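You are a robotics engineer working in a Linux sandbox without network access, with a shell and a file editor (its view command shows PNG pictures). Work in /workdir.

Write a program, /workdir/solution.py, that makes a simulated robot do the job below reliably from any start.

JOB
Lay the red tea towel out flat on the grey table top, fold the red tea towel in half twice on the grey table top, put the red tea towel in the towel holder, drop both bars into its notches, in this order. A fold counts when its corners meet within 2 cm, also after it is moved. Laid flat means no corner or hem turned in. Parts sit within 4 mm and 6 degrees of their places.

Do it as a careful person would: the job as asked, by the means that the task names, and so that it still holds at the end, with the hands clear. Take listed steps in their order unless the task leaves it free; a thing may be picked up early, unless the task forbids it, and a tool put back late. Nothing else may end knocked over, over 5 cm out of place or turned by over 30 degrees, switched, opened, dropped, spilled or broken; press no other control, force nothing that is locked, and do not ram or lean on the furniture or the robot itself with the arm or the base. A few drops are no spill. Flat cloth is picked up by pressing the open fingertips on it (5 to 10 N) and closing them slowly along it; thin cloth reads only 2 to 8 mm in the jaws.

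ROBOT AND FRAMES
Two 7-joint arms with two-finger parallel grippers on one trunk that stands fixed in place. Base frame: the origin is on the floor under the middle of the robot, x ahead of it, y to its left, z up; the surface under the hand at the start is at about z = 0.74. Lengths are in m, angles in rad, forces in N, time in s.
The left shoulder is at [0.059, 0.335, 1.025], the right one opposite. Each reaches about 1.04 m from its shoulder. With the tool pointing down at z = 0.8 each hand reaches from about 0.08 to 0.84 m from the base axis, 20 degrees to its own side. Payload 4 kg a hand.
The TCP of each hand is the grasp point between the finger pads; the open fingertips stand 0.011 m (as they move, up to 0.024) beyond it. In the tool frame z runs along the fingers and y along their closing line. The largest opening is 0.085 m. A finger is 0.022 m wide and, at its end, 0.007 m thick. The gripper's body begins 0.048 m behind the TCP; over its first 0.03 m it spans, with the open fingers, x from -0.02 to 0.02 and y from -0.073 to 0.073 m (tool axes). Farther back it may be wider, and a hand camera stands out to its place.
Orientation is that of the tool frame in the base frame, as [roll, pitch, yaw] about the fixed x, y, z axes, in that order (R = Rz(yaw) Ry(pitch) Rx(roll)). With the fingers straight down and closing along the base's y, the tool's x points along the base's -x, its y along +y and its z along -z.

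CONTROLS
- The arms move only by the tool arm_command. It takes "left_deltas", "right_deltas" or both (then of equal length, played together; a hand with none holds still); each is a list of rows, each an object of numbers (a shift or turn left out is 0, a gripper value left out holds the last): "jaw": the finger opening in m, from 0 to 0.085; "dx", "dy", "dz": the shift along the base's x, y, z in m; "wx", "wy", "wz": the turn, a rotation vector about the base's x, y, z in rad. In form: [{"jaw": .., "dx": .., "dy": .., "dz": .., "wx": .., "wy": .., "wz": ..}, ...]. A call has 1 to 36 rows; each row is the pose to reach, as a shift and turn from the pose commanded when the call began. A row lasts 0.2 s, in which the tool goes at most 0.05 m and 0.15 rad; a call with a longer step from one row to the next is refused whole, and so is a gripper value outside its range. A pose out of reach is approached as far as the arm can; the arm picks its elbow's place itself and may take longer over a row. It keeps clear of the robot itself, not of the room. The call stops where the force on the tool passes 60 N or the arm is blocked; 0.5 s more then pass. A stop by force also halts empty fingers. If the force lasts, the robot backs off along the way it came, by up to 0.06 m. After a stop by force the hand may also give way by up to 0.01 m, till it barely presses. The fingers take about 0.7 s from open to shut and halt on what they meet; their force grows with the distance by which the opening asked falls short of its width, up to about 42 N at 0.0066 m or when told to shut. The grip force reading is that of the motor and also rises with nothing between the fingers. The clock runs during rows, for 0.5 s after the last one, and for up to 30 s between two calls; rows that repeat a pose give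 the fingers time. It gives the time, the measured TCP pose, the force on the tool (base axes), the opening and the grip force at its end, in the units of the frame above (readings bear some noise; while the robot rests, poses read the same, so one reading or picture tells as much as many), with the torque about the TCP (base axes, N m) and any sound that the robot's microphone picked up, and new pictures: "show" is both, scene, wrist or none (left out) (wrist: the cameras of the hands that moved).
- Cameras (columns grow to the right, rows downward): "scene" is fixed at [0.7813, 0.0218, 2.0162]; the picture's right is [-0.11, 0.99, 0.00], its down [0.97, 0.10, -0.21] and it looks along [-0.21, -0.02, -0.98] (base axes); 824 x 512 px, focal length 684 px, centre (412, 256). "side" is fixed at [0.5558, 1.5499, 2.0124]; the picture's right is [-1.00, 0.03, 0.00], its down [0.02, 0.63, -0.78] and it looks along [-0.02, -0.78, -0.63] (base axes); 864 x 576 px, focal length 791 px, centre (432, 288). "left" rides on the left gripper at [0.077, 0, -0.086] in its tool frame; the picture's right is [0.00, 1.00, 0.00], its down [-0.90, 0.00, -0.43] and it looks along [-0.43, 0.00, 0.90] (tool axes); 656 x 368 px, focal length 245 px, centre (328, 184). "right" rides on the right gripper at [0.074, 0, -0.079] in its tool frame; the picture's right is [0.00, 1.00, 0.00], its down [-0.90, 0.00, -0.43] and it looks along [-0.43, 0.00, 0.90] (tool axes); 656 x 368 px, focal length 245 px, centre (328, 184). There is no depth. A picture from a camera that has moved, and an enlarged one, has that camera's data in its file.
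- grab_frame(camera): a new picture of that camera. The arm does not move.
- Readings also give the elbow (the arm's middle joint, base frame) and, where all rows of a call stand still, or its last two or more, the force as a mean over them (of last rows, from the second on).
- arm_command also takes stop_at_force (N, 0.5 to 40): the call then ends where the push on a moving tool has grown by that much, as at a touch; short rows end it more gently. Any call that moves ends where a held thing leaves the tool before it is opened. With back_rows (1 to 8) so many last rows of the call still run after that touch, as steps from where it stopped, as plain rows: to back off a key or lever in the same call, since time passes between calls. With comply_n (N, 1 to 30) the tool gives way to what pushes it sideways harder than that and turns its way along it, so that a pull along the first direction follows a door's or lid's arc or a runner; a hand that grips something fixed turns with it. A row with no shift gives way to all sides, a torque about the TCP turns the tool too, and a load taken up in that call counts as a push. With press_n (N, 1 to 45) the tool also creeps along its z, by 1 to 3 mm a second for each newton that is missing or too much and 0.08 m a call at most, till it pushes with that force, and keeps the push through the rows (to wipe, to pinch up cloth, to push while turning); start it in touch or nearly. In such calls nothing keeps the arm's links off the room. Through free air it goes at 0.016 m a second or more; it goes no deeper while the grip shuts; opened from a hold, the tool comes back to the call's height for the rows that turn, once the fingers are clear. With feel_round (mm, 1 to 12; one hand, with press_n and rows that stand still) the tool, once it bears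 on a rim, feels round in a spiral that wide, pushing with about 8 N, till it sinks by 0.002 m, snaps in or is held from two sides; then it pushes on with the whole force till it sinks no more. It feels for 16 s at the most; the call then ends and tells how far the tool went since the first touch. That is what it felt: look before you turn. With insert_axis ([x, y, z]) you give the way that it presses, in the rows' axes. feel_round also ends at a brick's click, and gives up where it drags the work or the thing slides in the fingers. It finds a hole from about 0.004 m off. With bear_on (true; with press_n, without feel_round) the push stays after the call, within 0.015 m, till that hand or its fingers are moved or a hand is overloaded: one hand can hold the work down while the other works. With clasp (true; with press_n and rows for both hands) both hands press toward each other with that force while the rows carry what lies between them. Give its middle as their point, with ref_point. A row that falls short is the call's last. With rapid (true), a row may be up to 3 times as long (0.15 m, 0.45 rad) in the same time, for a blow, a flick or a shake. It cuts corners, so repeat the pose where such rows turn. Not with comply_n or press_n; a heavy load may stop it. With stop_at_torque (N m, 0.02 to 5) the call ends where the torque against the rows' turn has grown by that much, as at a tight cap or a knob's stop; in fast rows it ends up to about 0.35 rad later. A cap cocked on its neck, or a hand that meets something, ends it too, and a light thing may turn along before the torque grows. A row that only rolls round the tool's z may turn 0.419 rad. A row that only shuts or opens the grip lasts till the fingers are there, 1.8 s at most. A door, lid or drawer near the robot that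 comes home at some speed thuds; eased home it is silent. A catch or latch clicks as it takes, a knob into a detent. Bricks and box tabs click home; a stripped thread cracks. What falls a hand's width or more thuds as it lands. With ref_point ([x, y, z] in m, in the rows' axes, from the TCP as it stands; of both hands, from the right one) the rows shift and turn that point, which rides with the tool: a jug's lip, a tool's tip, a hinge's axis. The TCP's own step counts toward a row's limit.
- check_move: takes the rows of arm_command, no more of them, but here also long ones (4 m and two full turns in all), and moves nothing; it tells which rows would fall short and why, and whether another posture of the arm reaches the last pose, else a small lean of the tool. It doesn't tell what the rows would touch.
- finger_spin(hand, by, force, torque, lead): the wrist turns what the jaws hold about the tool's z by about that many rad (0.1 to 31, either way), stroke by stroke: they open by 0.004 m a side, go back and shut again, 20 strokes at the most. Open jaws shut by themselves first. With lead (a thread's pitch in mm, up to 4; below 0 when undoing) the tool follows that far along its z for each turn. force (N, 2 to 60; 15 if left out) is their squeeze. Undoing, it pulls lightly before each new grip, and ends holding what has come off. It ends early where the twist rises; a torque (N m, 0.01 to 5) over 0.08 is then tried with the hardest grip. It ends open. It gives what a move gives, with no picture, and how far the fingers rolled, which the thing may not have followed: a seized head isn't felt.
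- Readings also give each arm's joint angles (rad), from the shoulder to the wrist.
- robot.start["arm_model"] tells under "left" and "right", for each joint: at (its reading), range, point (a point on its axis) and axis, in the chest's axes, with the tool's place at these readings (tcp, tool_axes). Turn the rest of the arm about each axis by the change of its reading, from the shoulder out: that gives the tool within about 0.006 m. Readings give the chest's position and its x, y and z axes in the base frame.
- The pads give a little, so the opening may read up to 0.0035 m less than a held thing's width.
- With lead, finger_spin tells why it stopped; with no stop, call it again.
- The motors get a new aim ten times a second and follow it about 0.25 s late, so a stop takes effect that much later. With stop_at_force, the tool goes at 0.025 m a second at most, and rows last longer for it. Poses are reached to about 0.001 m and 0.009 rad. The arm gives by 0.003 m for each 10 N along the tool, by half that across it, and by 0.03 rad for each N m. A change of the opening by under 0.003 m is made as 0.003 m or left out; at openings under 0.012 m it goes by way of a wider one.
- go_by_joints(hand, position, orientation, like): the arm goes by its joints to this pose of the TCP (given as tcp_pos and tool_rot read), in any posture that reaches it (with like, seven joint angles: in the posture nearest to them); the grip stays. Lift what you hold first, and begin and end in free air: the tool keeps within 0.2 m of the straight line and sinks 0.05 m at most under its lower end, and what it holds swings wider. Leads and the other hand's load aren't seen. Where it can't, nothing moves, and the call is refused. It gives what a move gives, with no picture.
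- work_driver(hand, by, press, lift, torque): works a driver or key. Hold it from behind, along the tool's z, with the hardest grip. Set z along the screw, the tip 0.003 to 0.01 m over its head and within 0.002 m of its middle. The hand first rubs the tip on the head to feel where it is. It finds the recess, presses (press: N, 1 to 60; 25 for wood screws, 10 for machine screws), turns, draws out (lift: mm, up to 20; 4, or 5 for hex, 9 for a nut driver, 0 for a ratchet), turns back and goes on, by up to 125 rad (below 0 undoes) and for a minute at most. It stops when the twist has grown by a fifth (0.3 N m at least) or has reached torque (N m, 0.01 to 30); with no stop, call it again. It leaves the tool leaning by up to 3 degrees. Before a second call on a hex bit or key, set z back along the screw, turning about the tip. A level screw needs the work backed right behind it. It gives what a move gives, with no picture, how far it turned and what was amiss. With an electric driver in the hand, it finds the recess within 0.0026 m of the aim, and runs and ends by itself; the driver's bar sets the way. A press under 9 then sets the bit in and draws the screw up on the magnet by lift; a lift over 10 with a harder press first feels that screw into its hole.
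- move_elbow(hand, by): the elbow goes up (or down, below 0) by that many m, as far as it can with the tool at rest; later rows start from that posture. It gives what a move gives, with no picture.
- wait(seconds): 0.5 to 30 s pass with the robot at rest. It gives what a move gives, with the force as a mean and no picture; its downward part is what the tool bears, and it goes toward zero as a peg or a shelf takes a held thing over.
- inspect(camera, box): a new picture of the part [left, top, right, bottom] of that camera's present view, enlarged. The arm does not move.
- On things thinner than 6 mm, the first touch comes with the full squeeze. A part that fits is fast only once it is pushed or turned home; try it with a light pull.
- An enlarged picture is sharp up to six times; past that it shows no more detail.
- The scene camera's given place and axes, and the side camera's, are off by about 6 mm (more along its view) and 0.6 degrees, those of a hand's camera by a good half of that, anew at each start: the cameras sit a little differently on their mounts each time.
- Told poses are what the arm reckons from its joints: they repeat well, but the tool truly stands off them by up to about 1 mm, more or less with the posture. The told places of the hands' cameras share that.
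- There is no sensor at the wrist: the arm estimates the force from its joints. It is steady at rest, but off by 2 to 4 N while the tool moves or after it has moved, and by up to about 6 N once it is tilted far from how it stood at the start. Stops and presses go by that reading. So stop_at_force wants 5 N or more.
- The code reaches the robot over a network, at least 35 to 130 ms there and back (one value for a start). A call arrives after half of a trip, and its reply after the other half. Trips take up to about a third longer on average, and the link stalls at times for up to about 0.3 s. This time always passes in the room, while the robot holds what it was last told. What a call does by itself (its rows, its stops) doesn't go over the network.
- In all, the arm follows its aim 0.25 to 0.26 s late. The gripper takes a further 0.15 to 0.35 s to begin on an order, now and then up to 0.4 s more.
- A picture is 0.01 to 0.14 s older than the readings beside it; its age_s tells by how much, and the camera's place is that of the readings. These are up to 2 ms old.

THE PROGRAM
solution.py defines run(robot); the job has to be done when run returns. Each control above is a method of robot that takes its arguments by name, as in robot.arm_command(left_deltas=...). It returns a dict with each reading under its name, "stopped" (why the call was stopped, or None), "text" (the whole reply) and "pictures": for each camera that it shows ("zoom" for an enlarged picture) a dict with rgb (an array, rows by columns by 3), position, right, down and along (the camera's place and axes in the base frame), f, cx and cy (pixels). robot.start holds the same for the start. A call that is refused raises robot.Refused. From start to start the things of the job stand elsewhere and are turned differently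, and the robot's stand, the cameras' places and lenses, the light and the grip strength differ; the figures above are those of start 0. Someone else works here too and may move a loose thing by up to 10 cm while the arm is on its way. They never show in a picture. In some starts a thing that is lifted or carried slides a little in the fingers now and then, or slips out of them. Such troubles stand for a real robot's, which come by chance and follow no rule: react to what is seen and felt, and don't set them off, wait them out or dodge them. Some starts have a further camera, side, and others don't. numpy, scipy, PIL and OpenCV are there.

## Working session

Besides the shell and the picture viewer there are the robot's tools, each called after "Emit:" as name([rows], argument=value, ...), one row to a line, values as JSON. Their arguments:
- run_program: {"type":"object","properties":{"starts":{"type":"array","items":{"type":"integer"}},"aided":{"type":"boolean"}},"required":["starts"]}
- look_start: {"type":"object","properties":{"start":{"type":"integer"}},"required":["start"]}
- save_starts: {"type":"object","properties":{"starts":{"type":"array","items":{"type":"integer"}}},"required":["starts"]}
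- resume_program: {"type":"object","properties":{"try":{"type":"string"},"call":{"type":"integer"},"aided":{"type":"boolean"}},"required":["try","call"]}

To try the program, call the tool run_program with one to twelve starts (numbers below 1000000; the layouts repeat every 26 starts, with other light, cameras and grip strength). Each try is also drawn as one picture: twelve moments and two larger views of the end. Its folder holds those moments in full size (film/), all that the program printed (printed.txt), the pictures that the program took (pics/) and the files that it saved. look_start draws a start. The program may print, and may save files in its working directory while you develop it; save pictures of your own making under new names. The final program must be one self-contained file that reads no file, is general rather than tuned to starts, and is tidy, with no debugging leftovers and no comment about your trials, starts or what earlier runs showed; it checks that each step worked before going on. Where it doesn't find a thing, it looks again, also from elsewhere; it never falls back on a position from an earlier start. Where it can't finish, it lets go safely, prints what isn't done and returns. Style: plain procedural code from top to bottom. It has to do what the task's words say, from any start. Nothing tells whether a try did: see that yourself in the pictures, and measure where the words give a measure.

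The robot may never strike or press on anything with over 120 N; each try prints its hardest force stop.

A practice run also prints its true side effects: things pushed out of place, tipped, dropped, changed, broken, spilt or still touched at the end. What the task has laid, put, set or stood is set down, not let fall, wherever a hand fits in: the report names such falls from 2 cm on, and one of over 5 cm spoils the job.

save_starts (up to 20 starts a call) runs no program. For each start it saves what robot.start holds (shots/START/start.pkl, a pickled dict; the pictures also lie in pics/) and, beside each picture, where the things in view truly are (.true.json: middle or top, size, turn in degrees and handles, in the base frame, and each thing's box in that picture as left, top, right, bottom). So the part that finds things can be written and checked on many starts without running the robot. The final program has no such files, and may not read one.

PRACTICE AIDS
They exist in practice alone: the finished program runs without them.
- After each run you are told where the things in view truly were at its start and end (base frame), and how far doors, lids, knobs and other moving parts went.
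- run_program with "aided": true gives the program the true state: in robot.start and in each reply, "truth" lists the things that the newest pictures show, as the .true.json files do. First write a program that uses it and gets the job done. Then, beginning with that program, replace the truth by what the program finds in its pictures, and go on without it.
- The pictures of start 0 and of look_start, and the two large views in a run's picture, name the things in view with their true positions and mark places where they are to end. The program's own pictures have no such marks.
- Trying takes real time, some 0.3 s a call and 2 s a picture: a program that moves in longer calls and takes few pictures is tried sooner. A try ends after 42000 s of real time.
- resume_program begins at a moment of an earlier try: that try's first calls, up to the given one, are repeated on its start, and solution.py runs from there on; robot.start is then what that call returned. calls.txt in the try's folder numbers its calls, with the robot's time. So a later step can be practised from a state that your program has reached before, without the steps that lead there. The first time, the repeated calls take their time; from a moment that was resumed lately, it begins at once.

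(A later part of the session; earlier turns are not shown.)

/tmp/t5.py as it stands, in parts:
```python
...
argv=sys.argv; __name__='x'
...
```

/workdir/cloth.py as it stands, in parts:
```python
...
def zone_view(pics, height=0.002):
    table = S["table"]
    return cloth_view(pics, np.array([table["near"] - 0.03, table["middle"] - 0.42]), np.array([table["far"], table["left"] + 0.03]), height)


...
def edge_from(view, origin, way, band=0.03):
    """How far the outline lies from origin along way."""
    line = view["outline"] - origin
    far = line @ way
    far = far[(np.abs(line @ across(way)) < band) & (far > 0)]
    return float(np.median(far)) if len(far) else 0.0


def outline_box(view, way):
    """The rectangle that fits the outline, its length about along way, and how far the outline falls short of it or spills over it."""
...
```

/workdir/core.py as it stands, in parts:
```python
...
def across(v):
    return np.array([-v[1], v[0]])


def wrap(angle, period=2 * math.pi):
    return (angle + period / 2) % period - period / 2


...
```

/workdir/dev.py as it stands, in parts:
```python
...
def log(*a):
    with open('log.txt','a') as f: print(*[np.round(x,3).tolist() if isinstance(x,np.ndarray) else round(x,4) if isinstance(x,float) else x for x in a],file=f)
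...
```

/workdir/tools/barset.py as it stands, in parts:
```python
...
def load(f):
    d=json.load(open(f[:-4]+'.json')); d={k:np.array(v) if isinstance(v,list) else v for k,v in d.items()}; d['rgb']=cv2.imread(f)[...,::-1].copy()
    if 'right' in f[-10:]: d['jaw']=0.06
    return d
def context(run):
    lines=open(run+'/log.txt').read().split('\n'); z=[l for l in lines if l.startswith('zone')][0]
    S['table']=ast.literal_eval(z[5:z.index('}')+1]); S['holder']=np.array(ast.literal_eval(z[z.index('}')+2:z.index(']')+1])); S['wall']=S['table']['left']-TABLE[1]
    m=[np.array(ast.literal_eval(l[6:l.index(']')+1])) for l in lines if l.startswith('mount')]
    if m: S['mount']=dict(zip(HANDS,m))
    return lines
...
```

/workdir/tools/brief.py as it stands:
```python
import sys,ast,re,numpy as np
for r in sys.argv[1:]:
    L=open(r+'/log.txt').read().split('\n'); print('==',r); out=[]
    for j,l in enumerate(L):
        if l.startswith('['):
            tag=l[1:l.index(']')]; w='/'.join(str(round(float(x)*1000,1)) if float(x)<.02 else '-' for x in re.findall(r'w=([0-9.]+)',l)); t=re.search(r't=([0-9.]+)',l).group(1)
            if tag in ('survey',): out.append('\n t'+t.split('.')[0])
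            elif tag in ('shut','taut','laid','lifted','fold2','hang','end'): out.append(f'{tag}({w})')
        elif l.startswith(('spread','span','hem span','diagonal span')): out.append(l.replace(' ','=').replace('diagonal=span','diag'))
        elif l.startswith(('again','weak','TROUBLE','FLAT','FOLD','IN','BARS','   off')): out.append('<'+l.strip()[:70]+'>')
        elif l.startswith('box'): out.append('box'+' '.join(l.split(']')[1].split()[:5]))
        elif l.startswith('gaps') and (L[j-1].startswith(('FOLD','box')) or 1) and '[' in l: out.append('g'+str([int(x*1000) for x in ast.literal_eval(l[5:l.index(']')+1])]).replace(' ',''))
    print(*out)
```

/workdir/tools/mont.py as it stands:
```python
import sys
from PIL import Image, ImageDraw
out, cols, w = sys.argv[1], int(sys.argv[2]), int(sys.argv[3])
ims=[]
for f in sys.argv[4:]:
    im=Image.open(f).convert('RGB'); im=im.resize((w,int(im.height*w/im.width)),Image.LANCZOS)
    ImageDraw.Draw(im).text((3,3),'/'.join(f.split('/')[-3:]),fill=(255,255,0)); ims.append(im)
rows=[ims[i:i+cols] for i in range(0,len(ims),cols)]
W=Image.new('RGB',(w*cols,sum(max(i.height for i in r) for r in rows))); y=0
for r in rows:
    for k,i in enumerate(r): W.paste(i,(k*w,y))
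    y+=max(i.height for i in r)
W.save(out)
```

```bash
cd /workdir; for s in 0 2 7 11 13 14 16 18; do echo == $s; grep -E "^(flap|K) K-guess" keep077/077_start$s/log.txt | cut -c1-100; grep -E "^\[(K|level|landed)\]" keep077/077_start$s/log.txt | sed -E 's/real=[0-9]+ //; s/F=\[[^]]*\]//g' | cut -c1-140;  grep -E "^\[" keep077/077_start$s/log.txt | grep -E "laid|hang|taut" | sed -E 's/.*l:\[[^]]*\] y[-0-9]+ w=([0-9.]+) .*r:.*/\1/' | sort | uniq -c | tr '\n' ' '; echo; grep -E "^depths|^shift" keep077/077_start$s/log.txt | cut -c1-250| grep -v high; done
```

```text
== 0
flap K-guess [0.02, -0.011, -0.006] [-0.002, 0.005, -0.003] lean [0.008, 0.403]
K K-guess [-0.001, -0.012, -0.006] [-0.004, 0.004, -0.005] lean [0.008, 0.403]
[K] t=244.4 l:[0.388, 0.351, 0.805] y110 w=0.0023  r:[0.395, 0.308, 0.955] y92 w=0.0026 
[level] t=247.1 l:[0.378, 0.272, 0.901] y180 w=0.0023  r:[0.526, 0.279, 0.886] y90 w=0.0026 
[landed] t=250.0 l:[0.378, 0.396, 0.758] y180 w=0.0023  r:[0.528, 0.405, 0.751] y90 w=0.0026 
      1 0.0017       7 0.0023       1 0.0026 
depths [0.03, 0.03, 0.031, 0.031, 0.03, 0.03, 0.03, 0.03, 0.03, 0.03, 0.029, 0.028, 0.028, 0.028, 0.028, 0.028, 0.027, 0.026] [[-0.027, -0.208, 0.05], [-0.026, -0.209, 0.055]]
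shift [0.0, -0.01] [0.37, 0.422] depth 0.0318
== 2
flap K-guess [0.025, 0.009, 0.014] [-0.025, -0.054, -0.037] lean [-0.001, 0.404]
K K-guess [0.003, 0.006, 0.017] [-0.022, -0.055, -0.038] lean [-0.001, 0.404]
K K-guess [0.001, 0.009, 0.019] [-0.022, -0.054, -0.038] lean [-0.001, 0.404]
[K] t=281.9 l:[0.388, -0.005, 0.808] y110 w=0.0015  r:[0.396, -0.046, 0.955] y92 w=0.0025 
[K] t=291.2 l:[0.388, -0.016, 0.804] y110 w=0.0015  r:[0.396, -0.046, 0.955] y92 w=0.0025 
      2 0.002      10 0.0025       3 0.0027       1 0.0032       1 0.0035       1 0.0408       2 0.0853 
== 7
flap K-guess [0.011, -0.007, -0.006] [0.001, -0.003, -0.006] lean [-0.002, 0.396]
K K-guess [-0.002, -0.008, -0.005] [-0.004, -0.003, -0.005] lean [-0.002, 0.396]
[K] t=252.1 l:[0.388, 0.137, 0.801] y110 w=0.0024  r:[0.395, 0.093, 0.954] y92 w=0.0024 
[level] t=255.2 l:[0.38, 0.061, 0.9] y180 w=0.0024  r:[0.525, 0.069, 0.886] y90 w=0.0028 
[landed] t=258.0 l:[0.378, 0.186, 0.758] y180 w=0.0024  r:[0.526, 0.192, 0.752] y90 w=0.0028 
      7 0.0024       2 0.0028 
depths [0.027, 0.028, 0.028, 0.028, 0.026, 0.026, 0.027, 0.026, 0.026, 0.026, 0.026, 0.026, 0.027, 0.025, 0.024, 0.024, 0.024, 0.024] [[-0.028, -0.206, 0.051], [-0.03, -0.203, 0.054]]
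shift [-0.001, -0.013] [0.37, 0.208] depth 0.0285
== 11
flap K-guess [0.034, -0.01, 0.024] [0.021, -0.002, -0.012] lean [0.015, 0.398]
K K-guess [0.04, -0.007, 0.027] [-0.005, 0.006, -0.009] lean [0.015, 0.398]
[K] t=261.3 l:[0.39, 0.067, 0.794] y108 w=0.002  r:[0.397, 0.019, 0.955] y90 w=0.0024 
[level] t=267.9 l:[0.378, -0.019, 0.9] y178 w=0.002  r:[0.521, -0.009, 0.885] y88 w=0.0024 
[landed] t=271.0 l:[0.385, 0.127, 0.758] y178 w=0.002  r:[0.526, 0.117, 0.751] y88 w=0.0024 
      3 0.002       2 0.0024       2 0.0028       1 0.0032       1 0.0852 
depths [0.033, 0.033, 0.032, 0.032, 0.032, 0.012, 0.01, 0.01, 0.01, 0.01, 0.009, 0.008, 0.008, 0.008, 0.007, 0.007, 0.027, 0.026] [[-0.015, -0.0, -0.03], [0.084, -0.103, 0.131]]
shift [0.001, -0.008] [0.377, 0.133] depth 0.0123
== 13
flap K-guess [0.009, -0.008, -0.009] [0.004, 0.001, -0.007] lean [0.006, 0.398]
K K-guess [-0.002, -0.008, -0.008] [-0.005, 0.002, -0.009] lean [0.006, 0.398]
[K] t=248.2 l:[0.386, 0.353, 0.804] y110 w=0.0024  r:[0.394, 0.311, 0.954] y92 w=0.0024 
[level] t=250.8 l:[0.381, 0.276, 0.9] y180 w=0.0024  r:[0.525, 0.281, 0.886] y90 w=0.0027 
[landed] t=253.7 l:[0.379, 0.403, 0.758] y180 w=0.0024  r:[0.529, 0.406, 0.753] y90 w=0.0027 
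      4 0.0021       1 0.0024       3 0.0027       1 0.0852 
depths [0.03, 0.03, 0.029, 0.029, 0.029, 0.028, 0.028, 0.008, 0.008, 0.007, 0.007, 0.024, 0.024, 0.023] [[-0.012, 0.001, -0.027], [-0.008, -0.0, -0.019]]
shift [-0.0, -0.011] [0.372, 0.425] depth 0.028
== 14
flap K-guess [0.01, -0.01, -0.005] [-0.008, 0.0, -0.0] lean [0.008, 0.406]
K K-guess [-0.001, -0.008, -0.003] [-0.004, 0.002, -0.003] lean [0.008, 0.406]
[K] t=251.1 l:[0.43, 0.285, 0.802] y110 w=0.0024  r:[0.438, 0.24, 0.955] y92 w=0.0029 
[level] t=253.8 l:[0.42, 0.206, 0.9] y180 w=0.0024  r:[0.569, 0.217, 0.885] y90 w=0.0029 
[landed] t=256.8 l:[0.421, 0.331, 0.758] y180 w=0.0024  r:[0.571, 0.342, 0.751] y90 w=0.0029 
      5 0.0017       1 0.0019       3 0.0024 
depths [0.03, 0.03, 0.03, 0.03, 0.03, 0.03, 0.03, 0.029, 0.029, 0.028, 0.028, 0.028, 0.027, 0.026, 0.026, 0.026] [[-0.027, -0.207, 0.05], [-0.026, -0.21, 0.054]]
shift [0.001, -0.012] [0.413, 0.355] depth 0.031
== 16
flap K-guess [0.006, -0.01, -0.0] [-0.014, 0.003, -0.0] lean [0.004, 0.403]
K K-guess [0.001, -0.007, 0.004] [-0.006, 0.008, -0.005] lean [0.004, 0.403]
[K] t=368.1 l:[0.384, 0.331, 0.804] y110 w=0.0029  r:[0.392, 0.289, 0.955] y93 w=0.0023 
[level] t=370.8 l:[0.378, 0.256, 0.901] y180 w=0.0029  r:[0.524, 0.266, 0.886] y90 w=0.0029 
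[landed] t=373.7 l:[0.377, 0.374, 0.757] y180 w=0.0029  r:[0.528, 0.388, 0.753] y90 w=0.0029 
      4 0.002      10 0.0023       1 0.0029 
depths [0.032, 0.032, 0.032, 0.032, 0.032, 0.032, 0.032, 0.031, 0.03, 0.03] [[-0.024, -0.206, 0.051], [-0.022, -0.204, 0.055]]
shift [0.002, -0.014] [0.37, 0.402] depth 0.0338
== 18
flap K-guess [-0.002, 0.007, 0.0] [-0.007, 0.001, -0.007] lean [-0.002, 0.394]
K K-guess [-0.002, 0.007, -0.001] [-0.004, 0.002, -0.006] lean [-0.002, 0.394]
[K] t=258.2 l:[0.482, 0.342, 0.802] y110 w=0.0024  r:[0.489, 0.298, 0.954] y92 w=0.0024 
[level] t=264.2 l:[0.471, 0.265, 0.9] y180 w=0.0024  r:[0.62, 0.278, 0.886] y90 w=0.002 
[landed] t=267.1 l:[0.471, 0.389, 0.759] y180 w=0.0024  r:[0.62, 0.406, 0.757] y90 w=0.002 
      3 0.0017       5 0.0024       1 0.0027 
depths [0.033, 0.033, 0.034, 0.034, 0.034, 0.033, 0.032, 0.032, 0.032, 0.032, 0.031, 0.031, 0.03, 0.03, 0.03, 0.03, 0.03, 0.029] [[-0.025, -0.214, 0.05], [-0.023, -0.21, 0.054]]
shift [-0.0, -0.009] [0.463, 0.417] depth 0.0338
```

```bash
cd /workdir; cat tools/barset.py | head -40; for s in 0 2 7 8 11 13 14 16 18; do ls keep077/077_start$s | grep -E "measure.pkl|fold.pkl" | tr '\n' ' '; echo; done
```

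```text
import json,glob,ast,re,pickle,sys
for f in ('core','find','cloth','fold','bars','main','dev'): exec(open(f'/workdir/{f}.py').read())
def log(*a): pass
def load(f):
    d=json.load(open(f[:-4]+'.json')); d={k:np.array(v) if isinstance(v,list) else v for k,v in d.items()}; d['rgb']=cv2.imread(f)[...,::-1].copy()
    if 'right' in f[-10:]: d['jaw']=0.06
    return d
def context(run):
    lines=open(run+'/log.txt').read().split('\n'); z=[l for l in lines if l.startswith('zone')][0]
    S['table']=ast.literal_eval(z[5:z.index('}')+1]); S['holder']=np.array(ast.literal_eval(z[z.index('}')+2:z.index(']')+1])); S['wall']=S['table']['left']-TABLE[1]
    m=[np.array(ast.literal_eval(l[6:l.index(']')+1])) for l in lines if l.startswith('mount')]
    if m: S['mount']=dict(zip(HANDS,m))
    return lines
def pic(f):
    p=load(f); h='right' if 'right' in f[-10:] else 'left' if 'left' in f[-10:] else None
    return {**remounted(p,S['mount'][h]),'jaw':0.06} if h else p
v16_measure.pkl v18_measure.pkl v19_fold.pkl 
v18_measure.pkl v20_measure.pkl v21_fold.pkl 
v16_measure.pkl v18_measure.pkl v19_fold.pkl 
v16_measure.pkl v18_measure.pkl v40_measure.pkl v44_measure.pkl v48_measure.pkl 
v17_measure.pkl v19_measure.pkl v20_fold.pkl 
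v16_measure.pkl v18_measure.pkl v19_fold.pkl 
v19_measure.pkl v21_measure.pkl v22_fold.pkl 
v24_measure.pkl v28_measure.pkl v30_measure.pkl v31_fold.pkl 
v16_measure.pkl v18_measure.pkl v19_fold.pkl 
```

```bash
cd /workdir; cat > /tmp/t1.py <<'E'
exec(open('/workdir/tools/barset.py').read())
cases={0:16,2:18,7:16,8:16,11:17,13:16,14:19,16:28,18:16}
ims=[]
for s,v in list(cases.items())+[(8,48)]:
    run=f'/workdir/keep077/077_start{s}'; context(run)
    pics,truth=pickle.load(open(f'{run}/v{v:02d}_measure.pkl','rb'))
    view=zone_view(pics,0.002); box=outline_box(view,[0.,1.])
    way,mid=box['way'],box['middle']; out=-across(way)
    u=np.arange(-0.27,0.27,0.001); w=np.arange(-0.2,0.2,0.001)
    pts=mid+u[None,:,None]*way+w[:,None,None]*out
    idx=((pts-view['low'])/view['cell']).astype(np.float32)
    im=cv2.remap(view['rgb'].astype(np.float32),idx[...,1],idx[...,0],cv2.INTER_LINEAR).clip(0,255).astype(np.uint8)
    im=np.ascontiguousarray(im)
    for e in (-1,1): cv2.circle(im,(int(270+e*(box['length']/2-.016)*1000),200),2,(0,255,255),-1)
    cv2.rectangle(im,(int(270-box['length']*500),int(200-box['breadth']*500)),(int(270+box['length']*500),int(200+box['breadth']*500)),(0,255,0),1)
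    cv2.imwrite(f'/tmp/flat_{s}_{v}.png',im[...,::-1]); ims.append(f'/tmp/flat_{s}_{v}.png')
    # stripe nearest to the middle at several cuts
    red=cv2.remap(view['red'].astype(np.float32),idx[...,1],idx[...,0],cv2.INTER_LINEAR)
    res=[]
    for c in (-0.225,-0.15,0,0.15,0.225):
        k=int(270+c*1000); prof=red[:,k-15:k+16].mean(1)
        sel=np.abs(w)<0.065
        z=np.sum((prof[sel]-prof[sel].mean())*np.hanning(sel.sum())*np.exp(2j*np.pi*w[sel]/0.0435))
        ph=wrap(np.angle(-z))/(2*np.pi)*43.5
        e=[edge_from(view,mid+c*way,sg*out,0.012) for sg in (-1,1)]
        res.append(f'{ph:6.1f} ({-e[0]*1000:.0f},{e[1]*1000:.0f})')
    print(s,v,*res)
import subprocess; subprocess.run(['python3','/workdir/tools/mont.py','/workdir/pics/m1.jpg','4','500']+ims)
E
python3 /tmp/t1.py
```

```text
0 16   -1.6 (-174,181)   -5.9 (-178,176)   -8.1 (-183,174)   -5.5 (-179,178)   -2.0 (-178,180)
2 18    0.4 (-175,181)   -4.6 (-177,176)   -7.2 (-181,173)   -4.2 (-177,176)   -1.7 (-173,180)
7 16   -1.1 (-175,182)   -4.7 (-178,176)   -4.3 (-178,176)   -4.6 (-177,176)   -1.1 (-173,177)
8 16   10.3 (-169,176)    6.8 (-176,177)    1.4 (-178,173)    3.9 (-177,176)   10.1 (-172,178)
11 17   11.2 (-169,176)    6.6 (-175,174)   -1.0 (-180,172)    2.0 (-180,178)    7.6 (-175,177)
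13 16    9.7 (-171,180)    3.9 (-177,174)   -1.5 (-182,172)    2.0 (-180,179)    6.7 (-175,174)
14 19   -2.3 (-175,181)   -5.0 (-178,177)   -6.3 (-181,176)   -4.9 (-178,177)   -1.1 (-175,178)
16 28   -1.6 (-175,180)   -5.0 (-178,177)   -6.2 (-181,176)   -4.8 (-177,176)   -2.5 (-176,178)
18 16    0.3 (-173,176)   -3.0 (-176,176)   -6.5 (-181,174)   -5.0 (-178,176)   -1.9 (-176,182)
8 48   11.9 (-167,176)    7.4 (-175,176)    0.8 (-180,175)    3.6 (-178,177)    9.9 (-173,184)
```

View /workdir/pics/m1.jpg

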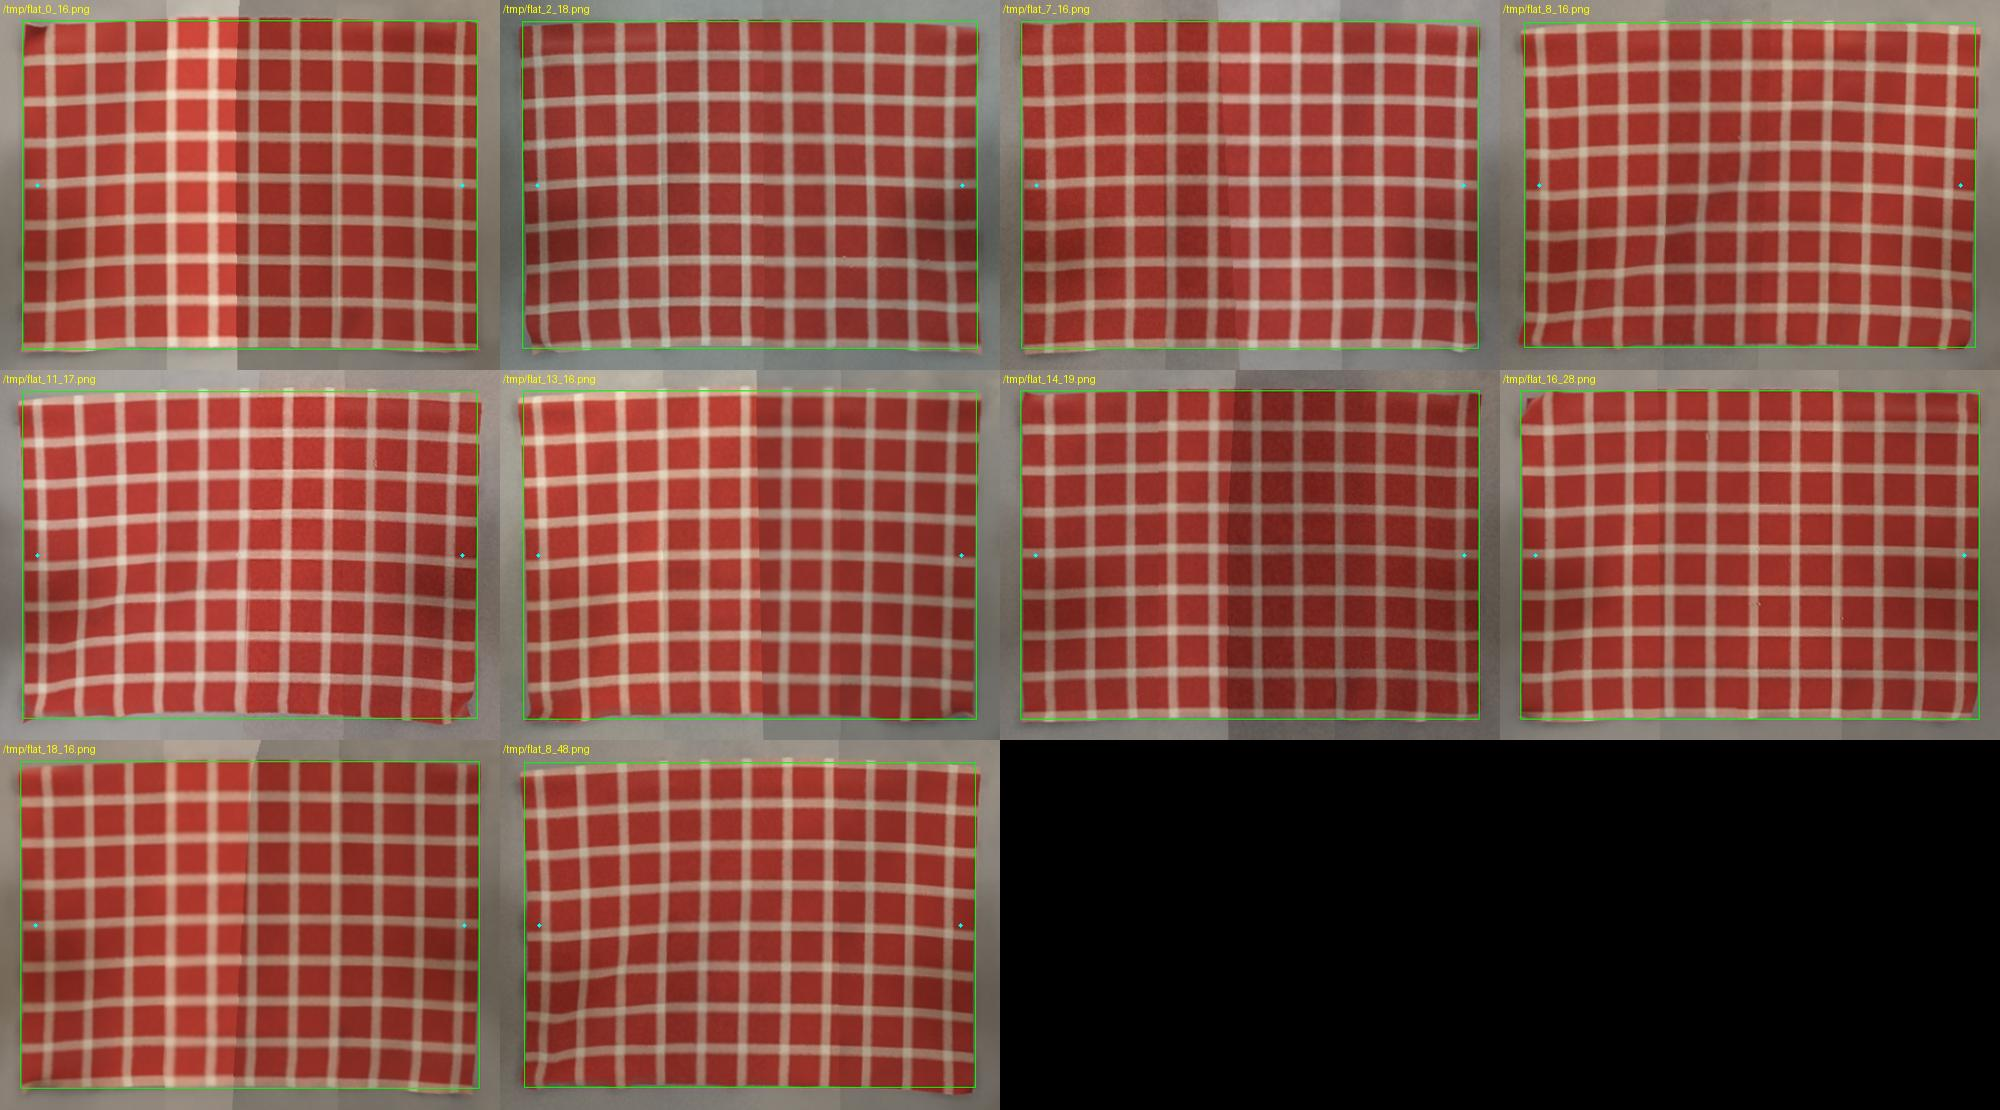

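```bash
cd /workdir; for s in 1 5; do echo == $s; grep -A1 -E "^\[survey" keep077/077_start$s/log.txt | grep -v '^--' | sed -E 's/ real=.*//' | paste - - | cut -c1-170; done; cat tools/curl.py; ls runs | awk -F_ '{print $1}' | sort | uniq -c | tr '\n' ' '
```

```text
== 1
[survey] t=15.6	       [[0.542, -0.246, 0.746], [0.435, -0.323, 0.741], [0.511, -0.495, 0.741], [0.708, -0.268, 0.741]] 0.22 0.823 
[survey] t=113.6	       [[0.414, 0.012, 0.741], [0.687, -0.008, 0.746], [0.695, -0.454, 0.783], [0.415, -0.414, 0.741]] 0.79 0.783 
[survey] t=135.2	       [[0.414, 0.012, 0.741], [0.687, -0.008, 0.746], [0.695, -0.454, 0.783], [0.415, -0.414, 0.741]] 0.79 0.783 
[survey] t=163.4	       [[0.718, -0.017, 0.755], [0.378, -0.026, 0.75], [0.379, -0.453, 0.743], [0.709, -0.454, 0.764]] 0.92 0.764 
[survey] t=196.4	       [[0.399, 0.009, 0.741], [0.694, -0.011, 0.75], [0.738, -0.437, 0.745], [0.384, -0.426, 0.741]] 0.86 0.769 
[survey] t=223.6	       [[0.724, -0.015, 0.755], [0.379, -0.01, 0.747], [0.375, -0.444, 0.748], [0.705, -0.453, 0.763]] 0.93 0.763 
[survey] t=251.6	       [[0.408, 0.009, 0.741], [0.742, -0.026, 0.759], [0.737, -0.446, 0.745], [0.389, -0.425, 0.741]] 0.93 0.759 
[survey] t=279.9	       [[0.724, -0.014, 0.755], [0.378, -0.015, 0.741], [0.38, -0.447, 0.747], [0.713, -0.454, 0.764]] 0.93 0.764 
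[survey] t=366.5	       [[0.402, -0.007, 0.741], [0.701, -0.019, 0.743], [0.702, -0.432, 0.768], [0.41, -0.434, 0.741]] 0.8 0.779 
[survey] t=392.5	       [[0.725, -0.016, 0.755], [0.382, -0.013, 0.741], [0.38, -0.444, 0.743], [0.71, -0.451, 0.758]] 0.92 0.758 
[survey] t=425.5	       [[0.379, -0.008, 0.741], [0.715, -0.026, 0.751], [0.734, -0.439, 0.747], [0.384, -0.442, 0.741]] 0.92 0.755 
[survey] t=453.6	       [[0.722, -0.014, 0.755], [0.379, -0.016, 0.741], [0.381, -0.452, 0.743], [0.712, -0.453, 0.757]] 0.93 0.757 
[survey] t=482.1	       [[0.375, -0.009, 0.741], [0.706, -0.022, 0.751], [0.73, -0.443, 0.748], [0.381, -0.442, 0.741]] 0.93 0.754 
== 5
[survey] t=11.3	       [[0.498, 0.309, 0.741], [0.44, 0.201, 0.742], [0.504, 0.187, 0.786], [0.647, 0.336, 0.749]] 0.17 0.826 
[survey] t=181.6	       [[0.408, 0.309, 0.741], [0.659, 0.556, 0.741], [0.436, 0.213, 0.741], [0.718, 0.014, 0.749]] 0.57 0.784 
[survey] t=265.5	       [[0.698, -0.019, 0.747], [0.42, -0.007, 0.756], [0.409, 0.468, 0.741], [0.69, 0.455, 0.749]] 0.88 0.76 
[survey] t=286.7	       [[0.698, -0.019, 0.747], [0.42, -0.007, 0.756], [0.409, 0.468, 0.741], [0.69, 0.455, 0.749]] 0.88 0.76 
[survey] t=319.4	       [[0.688, -0.024, 0.745], [0.407, -0.005, 0.756], [0.399, 0.469, 0.741], [0.674, 0.456, 0.752]] 0.87 0.757 
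[survey] t=353.6	       [[0.695, -0.031, 0.747], [0.416, -0.013, 0.757], [0.399, 0.461, 0.741], [0.678, 0.451, 0.751]] 0.88 0.757 
[survey] t=382.5	       [[0.695, -0.028, 0.755], [0.419, -0.003, 0.757], [0.412, 0.471, 0.741], [0.69, 0.453, 0.745]] 0.89 0.764 
[survey] t=409.0	       [[0.694, -0.03, 0.75], [0.419, 0.0, 0.757], [0.414, 0.473, 0.741], [0.694, 0.459, 0.746]] 0.9 0.757 
[survey] t=437.0	       [[0.696, -0.03, 0.753], [0.419, -0.017, 0.757], [0.392, 0.457, 0.741], [0.689, 0.452, 0.751]] 0.9 0.757 
[survey] t=479.6	       [[0.421, 0.189, 0.75], [0.445, 0.169, 0.752], [0.6, 0.193, 0.748], [0.688, 0.217, 0.757]] 0.22 0.807 
import sys,ast,re,numpy as np
for r in sys.argv[1:]:
    L=open(r+'/log.txt').read().split('\n'); P=eval(L[0]); print('==',r,P['curl'],P['tipup'],P['carry'],P['down'])
    ev=[]
    for j,l in enumerate(L):
        if l.startswith('[') and L[j+1].strip().startswith('[['):
            c=np.array(ast.literal_eval(L[j+1][L[j+1].index('[['):L[j+1].index(']]')+2])); ev.append((l[1:l.index(']')],c,l))
        elif l.startswith('hems'): ev.append(('hems',None,l))
    for j,(t,c,l) in enumerate(ev):
        if t=='hems' and len(l)>8 and j+1<len(ev):
            seq=[]; 
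            for e in ev[j+1:]:
                seq.append(e)
                if e[0]=='survey': break
            c0=ev[j-1][1]; near=np.argsort(c0[:,0])[:2]; near=near[np.argsort(-c0[near,1])]; far=[i for i in range(4) if i not in near]
            if not any(e[0]=='laid' for e in seq) and len(seq)>4 or any(e[0]=='taut' for e in seq): continue
            z=lambda c,i=near:'/'.join(str(int(round((c[k,2]-.74)*1000))) for k in i)
            print('  ',z(c0),*(f"{e[0]}:{z(e[1])}"+('('+'/'.join(str(round(float(x)*1000,1)) for x in re.findall(r'w=([0-9.]+)',e[2]))+')' if e[0]=='shut' else '') for e in seq if e[0] in('smooth','curled','shut','survey')),'| other',z(seq[-1][1],far) if seq and seq[-1][1] is not None else '')
      1 002       1 003      12 004       6 005       1 006       1 007       1 008       1 009       1 010       1 011       6 012       1 013       1 014       1 015       1 016       1 017       1 018       1 019       1 020       6 021       1 022       6 023       6 024       1 025       1 026       6 027       6 028       1 029       6 030       1 031       1 032       1 033       1 034       1 035       1 036       1 037       1 038       1 039       1 040       1 041       1 042       1 043       1 044       6 045       1 046       1 047       1 048       1 049       1 050       1 051       1 052       6 053       1 054       1 055       1 056       1 057       1 058       1 059       1 060       1 061       1 062       1 063       1 064       1 065       1 066       1 067       6 068       1 069       1 070       1 071       1 072       1 073       1 074       1 075      12 076      12 077 
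```

```bash
cd /workdir; python3 - <<'E'
import json,glob
f=sorted(glob.glob('keep077/077_start0/pics/*.true.json'))
print(len(f)); 
import os
print([x for x in os.listdir('keep077/077_start0') if not x.startswith('v')])
E
ls shots/0 shots/0/pics | head -30; python3 - <<'E'
import json,glob
for t in json.load(open(glob.glob('/workdir/shots/0/pics/*scene*.true.json')[0])):
    if 'towel' in str(t)[:60]: print(t)
E
```

```text
0
['joints.pkl', 'log.txt', 'film', 'calls.txt', 'solution.py', 'calib.pkl', 'printed.txt', 'pics', 'film.png']
shots/0:
pics
start.pkl

shots/0/pics:
000_left.json
000_left.png
000_left.true.json
000_right.json
000_right.png
000_right.true.json
000_scene.json
000_scene.png
000_scene.true.json
000_side.json
000_side.png
000_side.true.json
```

```bash
cd /workdir; cat > tools/states.py <<'E'
import glob,re,sys,os
def after_open(run):
    L=open(run+'/log.txt').read().split('\n'); sv=sorted(glob.glob(run+'/v*_survey.pkl'),key=lambda f:int(re.search(r'/v(\d+)_',f).group(1)))
    k=-1; flag=False; out=[]
    for l in L:
        if l.startswith('hem span'): flag=True
        if l.startswith('[survey'):
            k+=1
            if flag and k<len(sv): out.append(sv[k])
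            flag=False
    return out
if __name__=='__main__':
    for run in sys.argv[1:]:
        if os.path.exists(run+'/log.txt'): print(*[f[:-4]+'.jpg' for f in after_open(run)])
E
python3 tools/states.py keep077/* runs/076* runs/068* runs/053* | tr ' ' '\n' | grep . > /tmp/lst; wc -l /tmp/lst; for f in $(cat /tmp/lst); do [ -f $f ] && echo $f; done > /tmp/lst2; wc -l /tmp/lst2; cat tools/mont.py
```

```text
69 /tmp/lst
69 /tmp/lst2
import sys
from PIL import Image, ImageDraw
out, cols, w = sys.argv[1], int(sys.argv[2]), int(sys.argv[3])
ims=[]
for f in sys.argv[4:]:
    im=Image.open(f).convert('RGB'); im=im.resize((w,int(im.height*w/im.width)),Image.LANCZOS)
    ImageDraw.Draw(im).text((3,3),'/'.join(f.split('/')[-3:]),fill=(255,255,0)); ims.append(im)
rows=[ims[i:i+cols] for i in range(0,len(ims),cols)]
W=Image.new('RGB',(w*cols,sum(max(i.height for i in r) for r in rows))); y=0
for r in rows:
    for k,i in enumerate(r): W.paste(i,(k*w,y))
    y+=max(i.height for i in r)
W.save(out)
```

```bash
cd /workdir; python3 - <<'E'
from PIL import Image, ImageDraw
fs=open('/tmp/lst2').read().split()
def mont(fs,out,cols=7,w=290):
    ims=[]
    for f in fs:
        im=Image.open(f).convert('RGB'); im=im.crop((90,0,im.width,int(im.height*0.72))); im=im.resize((w,int(im.height*w/im.width)),Image.LANCZOS)
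        ImageDraw.Draw(im).text((3,im.height-12),f.split('/')[-2]+f.split('/')[-1][:3],fill=(255,255,0)); ims.append(im)
    h=max(i.height for i in ims); W=Image.new('RGB',(w*cols,h*((len(ims)+cols-1)//cols)))
    for k,i in enumerate(ims): W.paste(i,(k%cols*w,k//cols*h))
    W.save(out,quality=88)
first=[];seen=set()
for f in fs:
    if f.split('/')[-2] not in seen or '076' not in f: first.append(f)
    seen.add(f.split('/')[-2])
print(len(first)); mont(first[:49],'pics/m1.jpg')
E
```

```text
55
```

View /workdir/pics/m1.jpg

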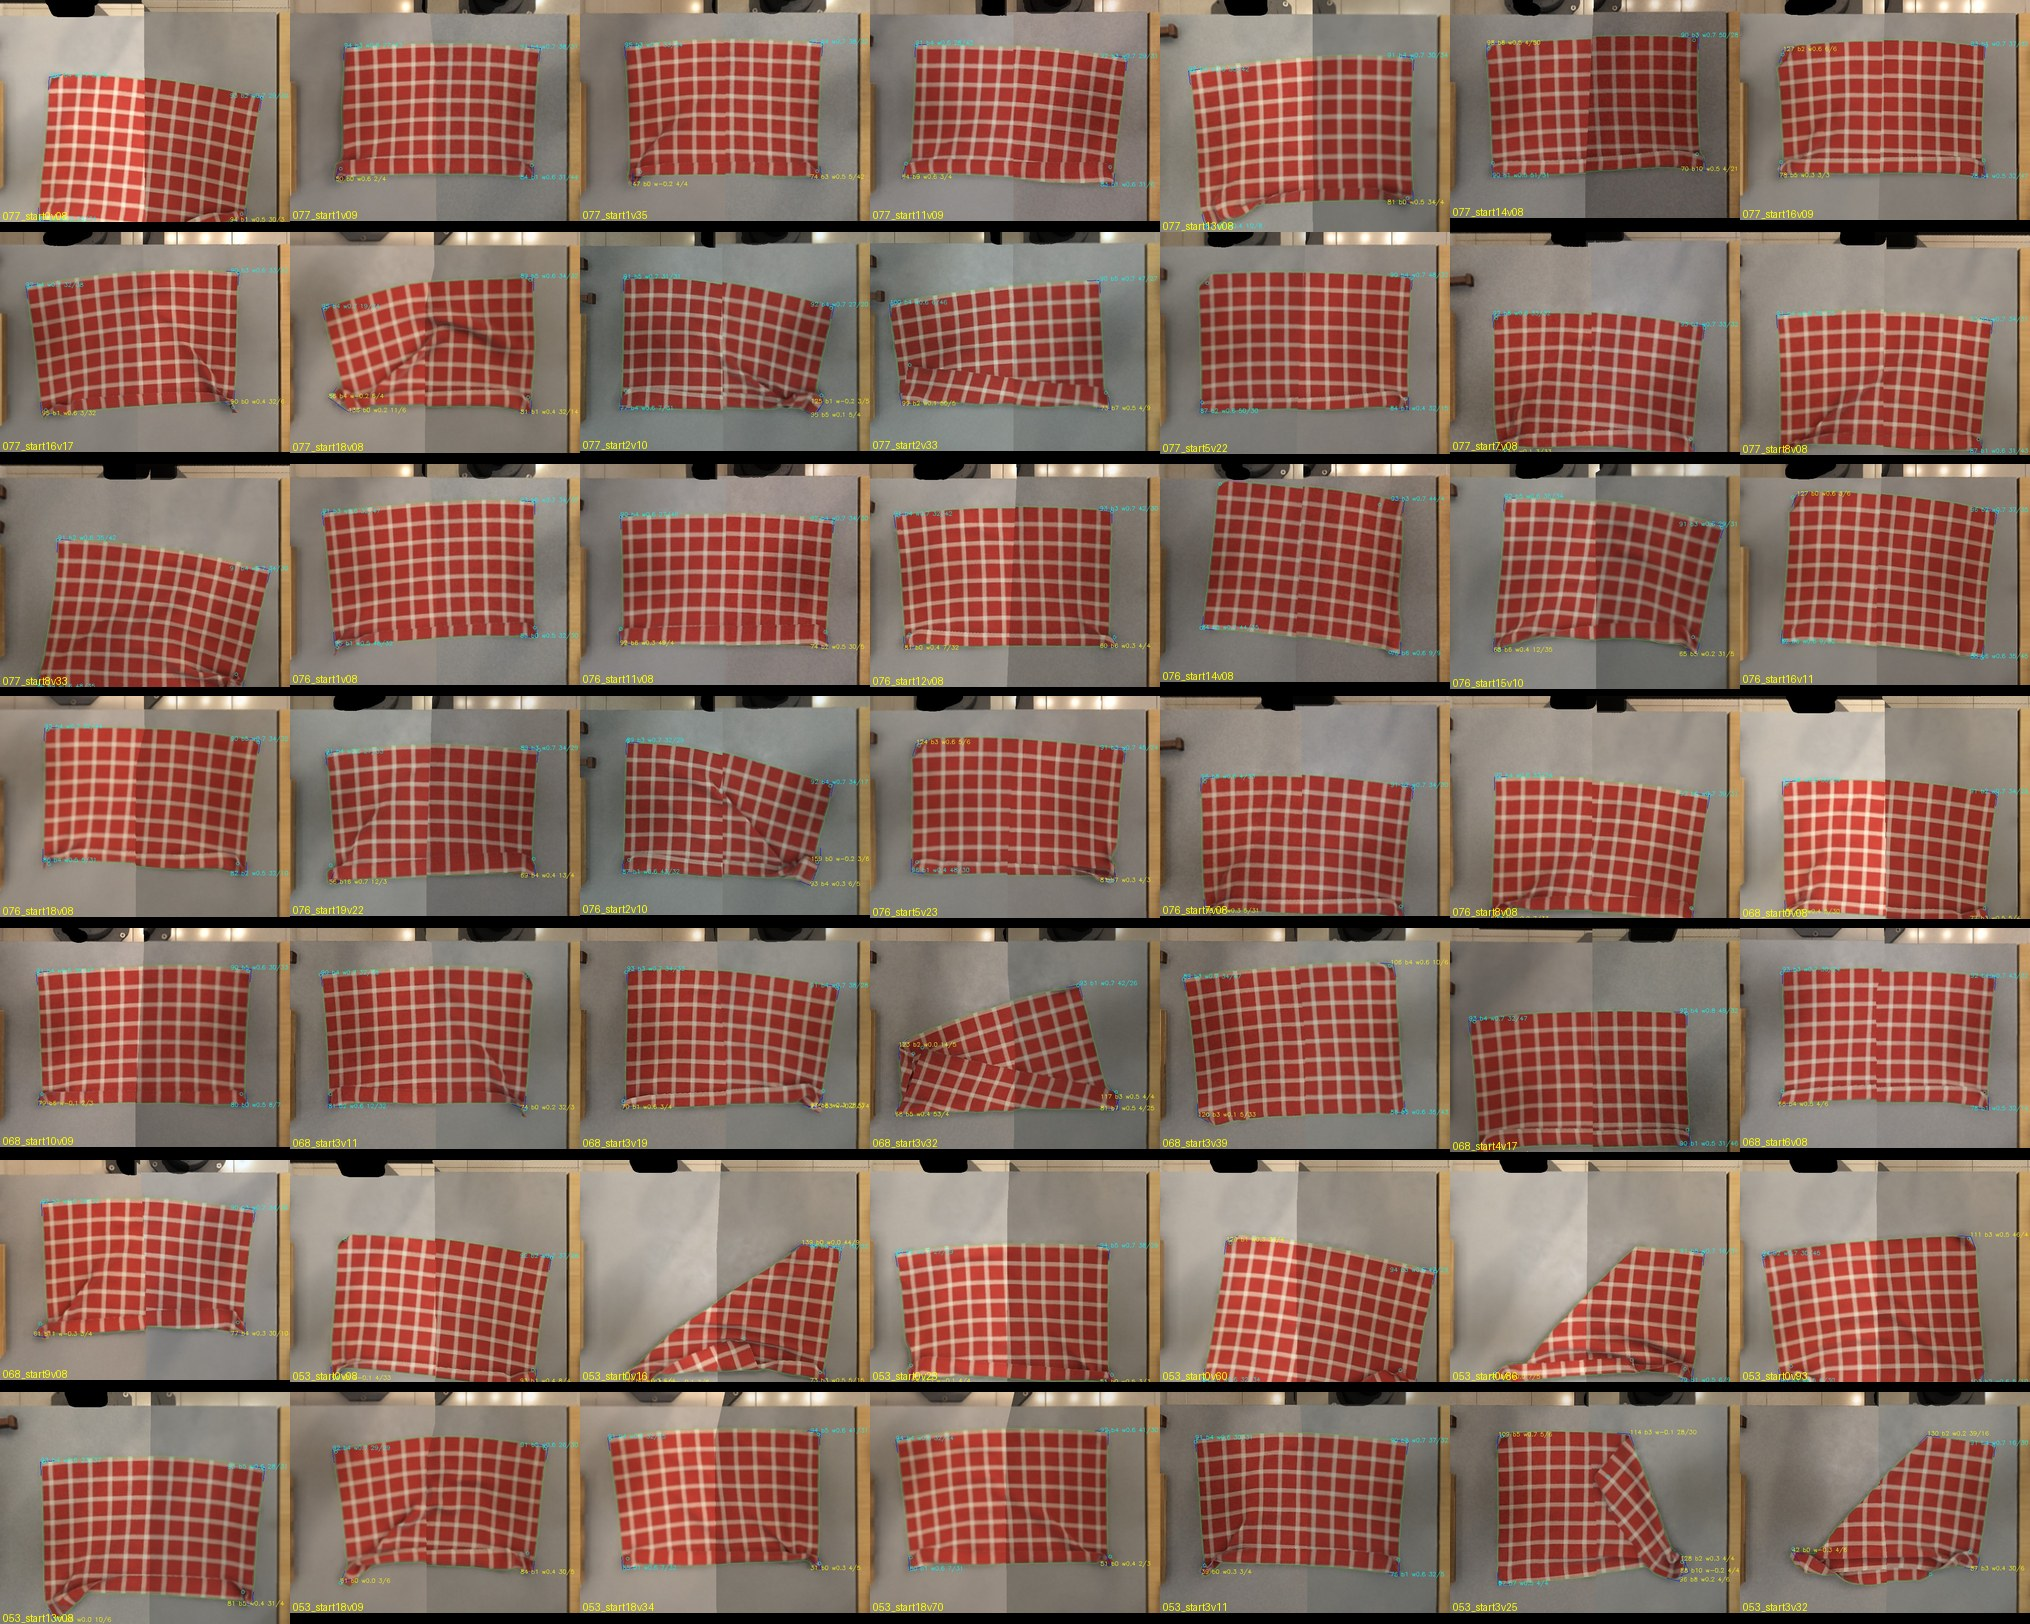

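```bash
cd /workdir/keep077; python3 ../tools/mont.py /workdir/pics/m1.jpg 4 480 $(for s in 11 7 13 18; do ls 077_start$s/*levelr.jpg; done) $(for s in 11 7 13 18; do ls 077_start$s/*_level.jpg; done) $(for s in 11 7 13 18; do ls 077_start$s/*_stack.jpg | head -1; done) $(for s in 11 7 13 18; do ls 077_start$s/*_stack.jpg | tail -1; done)
```

```text
(no output)
```

View /workdir/pics/m1.jpg

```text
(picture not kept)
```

```bash
cd /workdir/keep077; python3 ../tools/mont.py /workdir/pics/m1.jpg 5 400 077_start5/v{03_strip,04_closer,07_strip,08_closer,11_strip,12_closer,43_closel,44_strip}.jpg $(ls 077_start3/*strip.jpg | head -2) 077_start2/v2[3-9]*{strip,closel,closer}.jpg 2>&1 | tail -1; ls 077_start3/*.jpg 077_start2/v2*.jpg | sed 's/.*start//' | tr '\n' ' '; python3 ../tools/brief.py 077_start3 | cut -c1-400 | head -12
```

```text
2/v20_measure.jpg 2/v21_fold.jpg 2/v22_survey.jpg 2/v23_closer.jpg 2/v24_strip.jpg 2/v25_closel.jpg 2/v26_strip.jpg 2/v27_closer.jpg 2/v28_strip.jpg 2/v29_closel.jpg 3/v01_survey.jpg 3/v02_closer.jpg 3/v03_strip.jpg 3/v04_survey.jpg 3/v05_closer.jpg 3/v06_survey.jpg 3/v07_closer.jpg 3/v08_survey.jpg 3/v09_closer.jpg 3/v10_survey.jpg 3/v11_closer.jpg 3/v12_survey.jpg 3/v13_closer.jpg 3/v14_survey.jpg 3/v15_closer.jpg 3/v16_survey.jpg 3/v17_closer.jpg 3/v18_survey.jpg 3/v19_closer.jpg 3/v20_survey.jpg 3/v21_closer.jpg 3/v22_survey.jpg 3/v23_closer.jpg 3/v24_survey.jpg 3/v25_closer.jpg 3/v26_survey.jpg 3/v27_closer.jpg 3/v28_survey.jpg 3/v29_closer.jpg == 077_start3

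 t15 spread=0.1758 shut(-/5.3) hang(-/3.6) <again: no free end> 
 t67 spread=0.1825 <again: the towel is not where it was> 
 t78 spread=0.1829 <again: the towel is not where it was> 
 t89 spread=0.183 <again: the towel is not where it was> 
 t100 spread=0.1827 <again: the towel is not where it was> 
 t111 spread=0.1828 <again: the towel is not where it was> 
 t122 spread=0.1827 <again: the towel is not where it was> 
 t132 spread=0.1819 <again: the towel is not where it was> 
 t143 spread=0.1818 <again: the towel is not where it was> 
 t154 spread=0.1818 <again: the towel is not where it was> 
```

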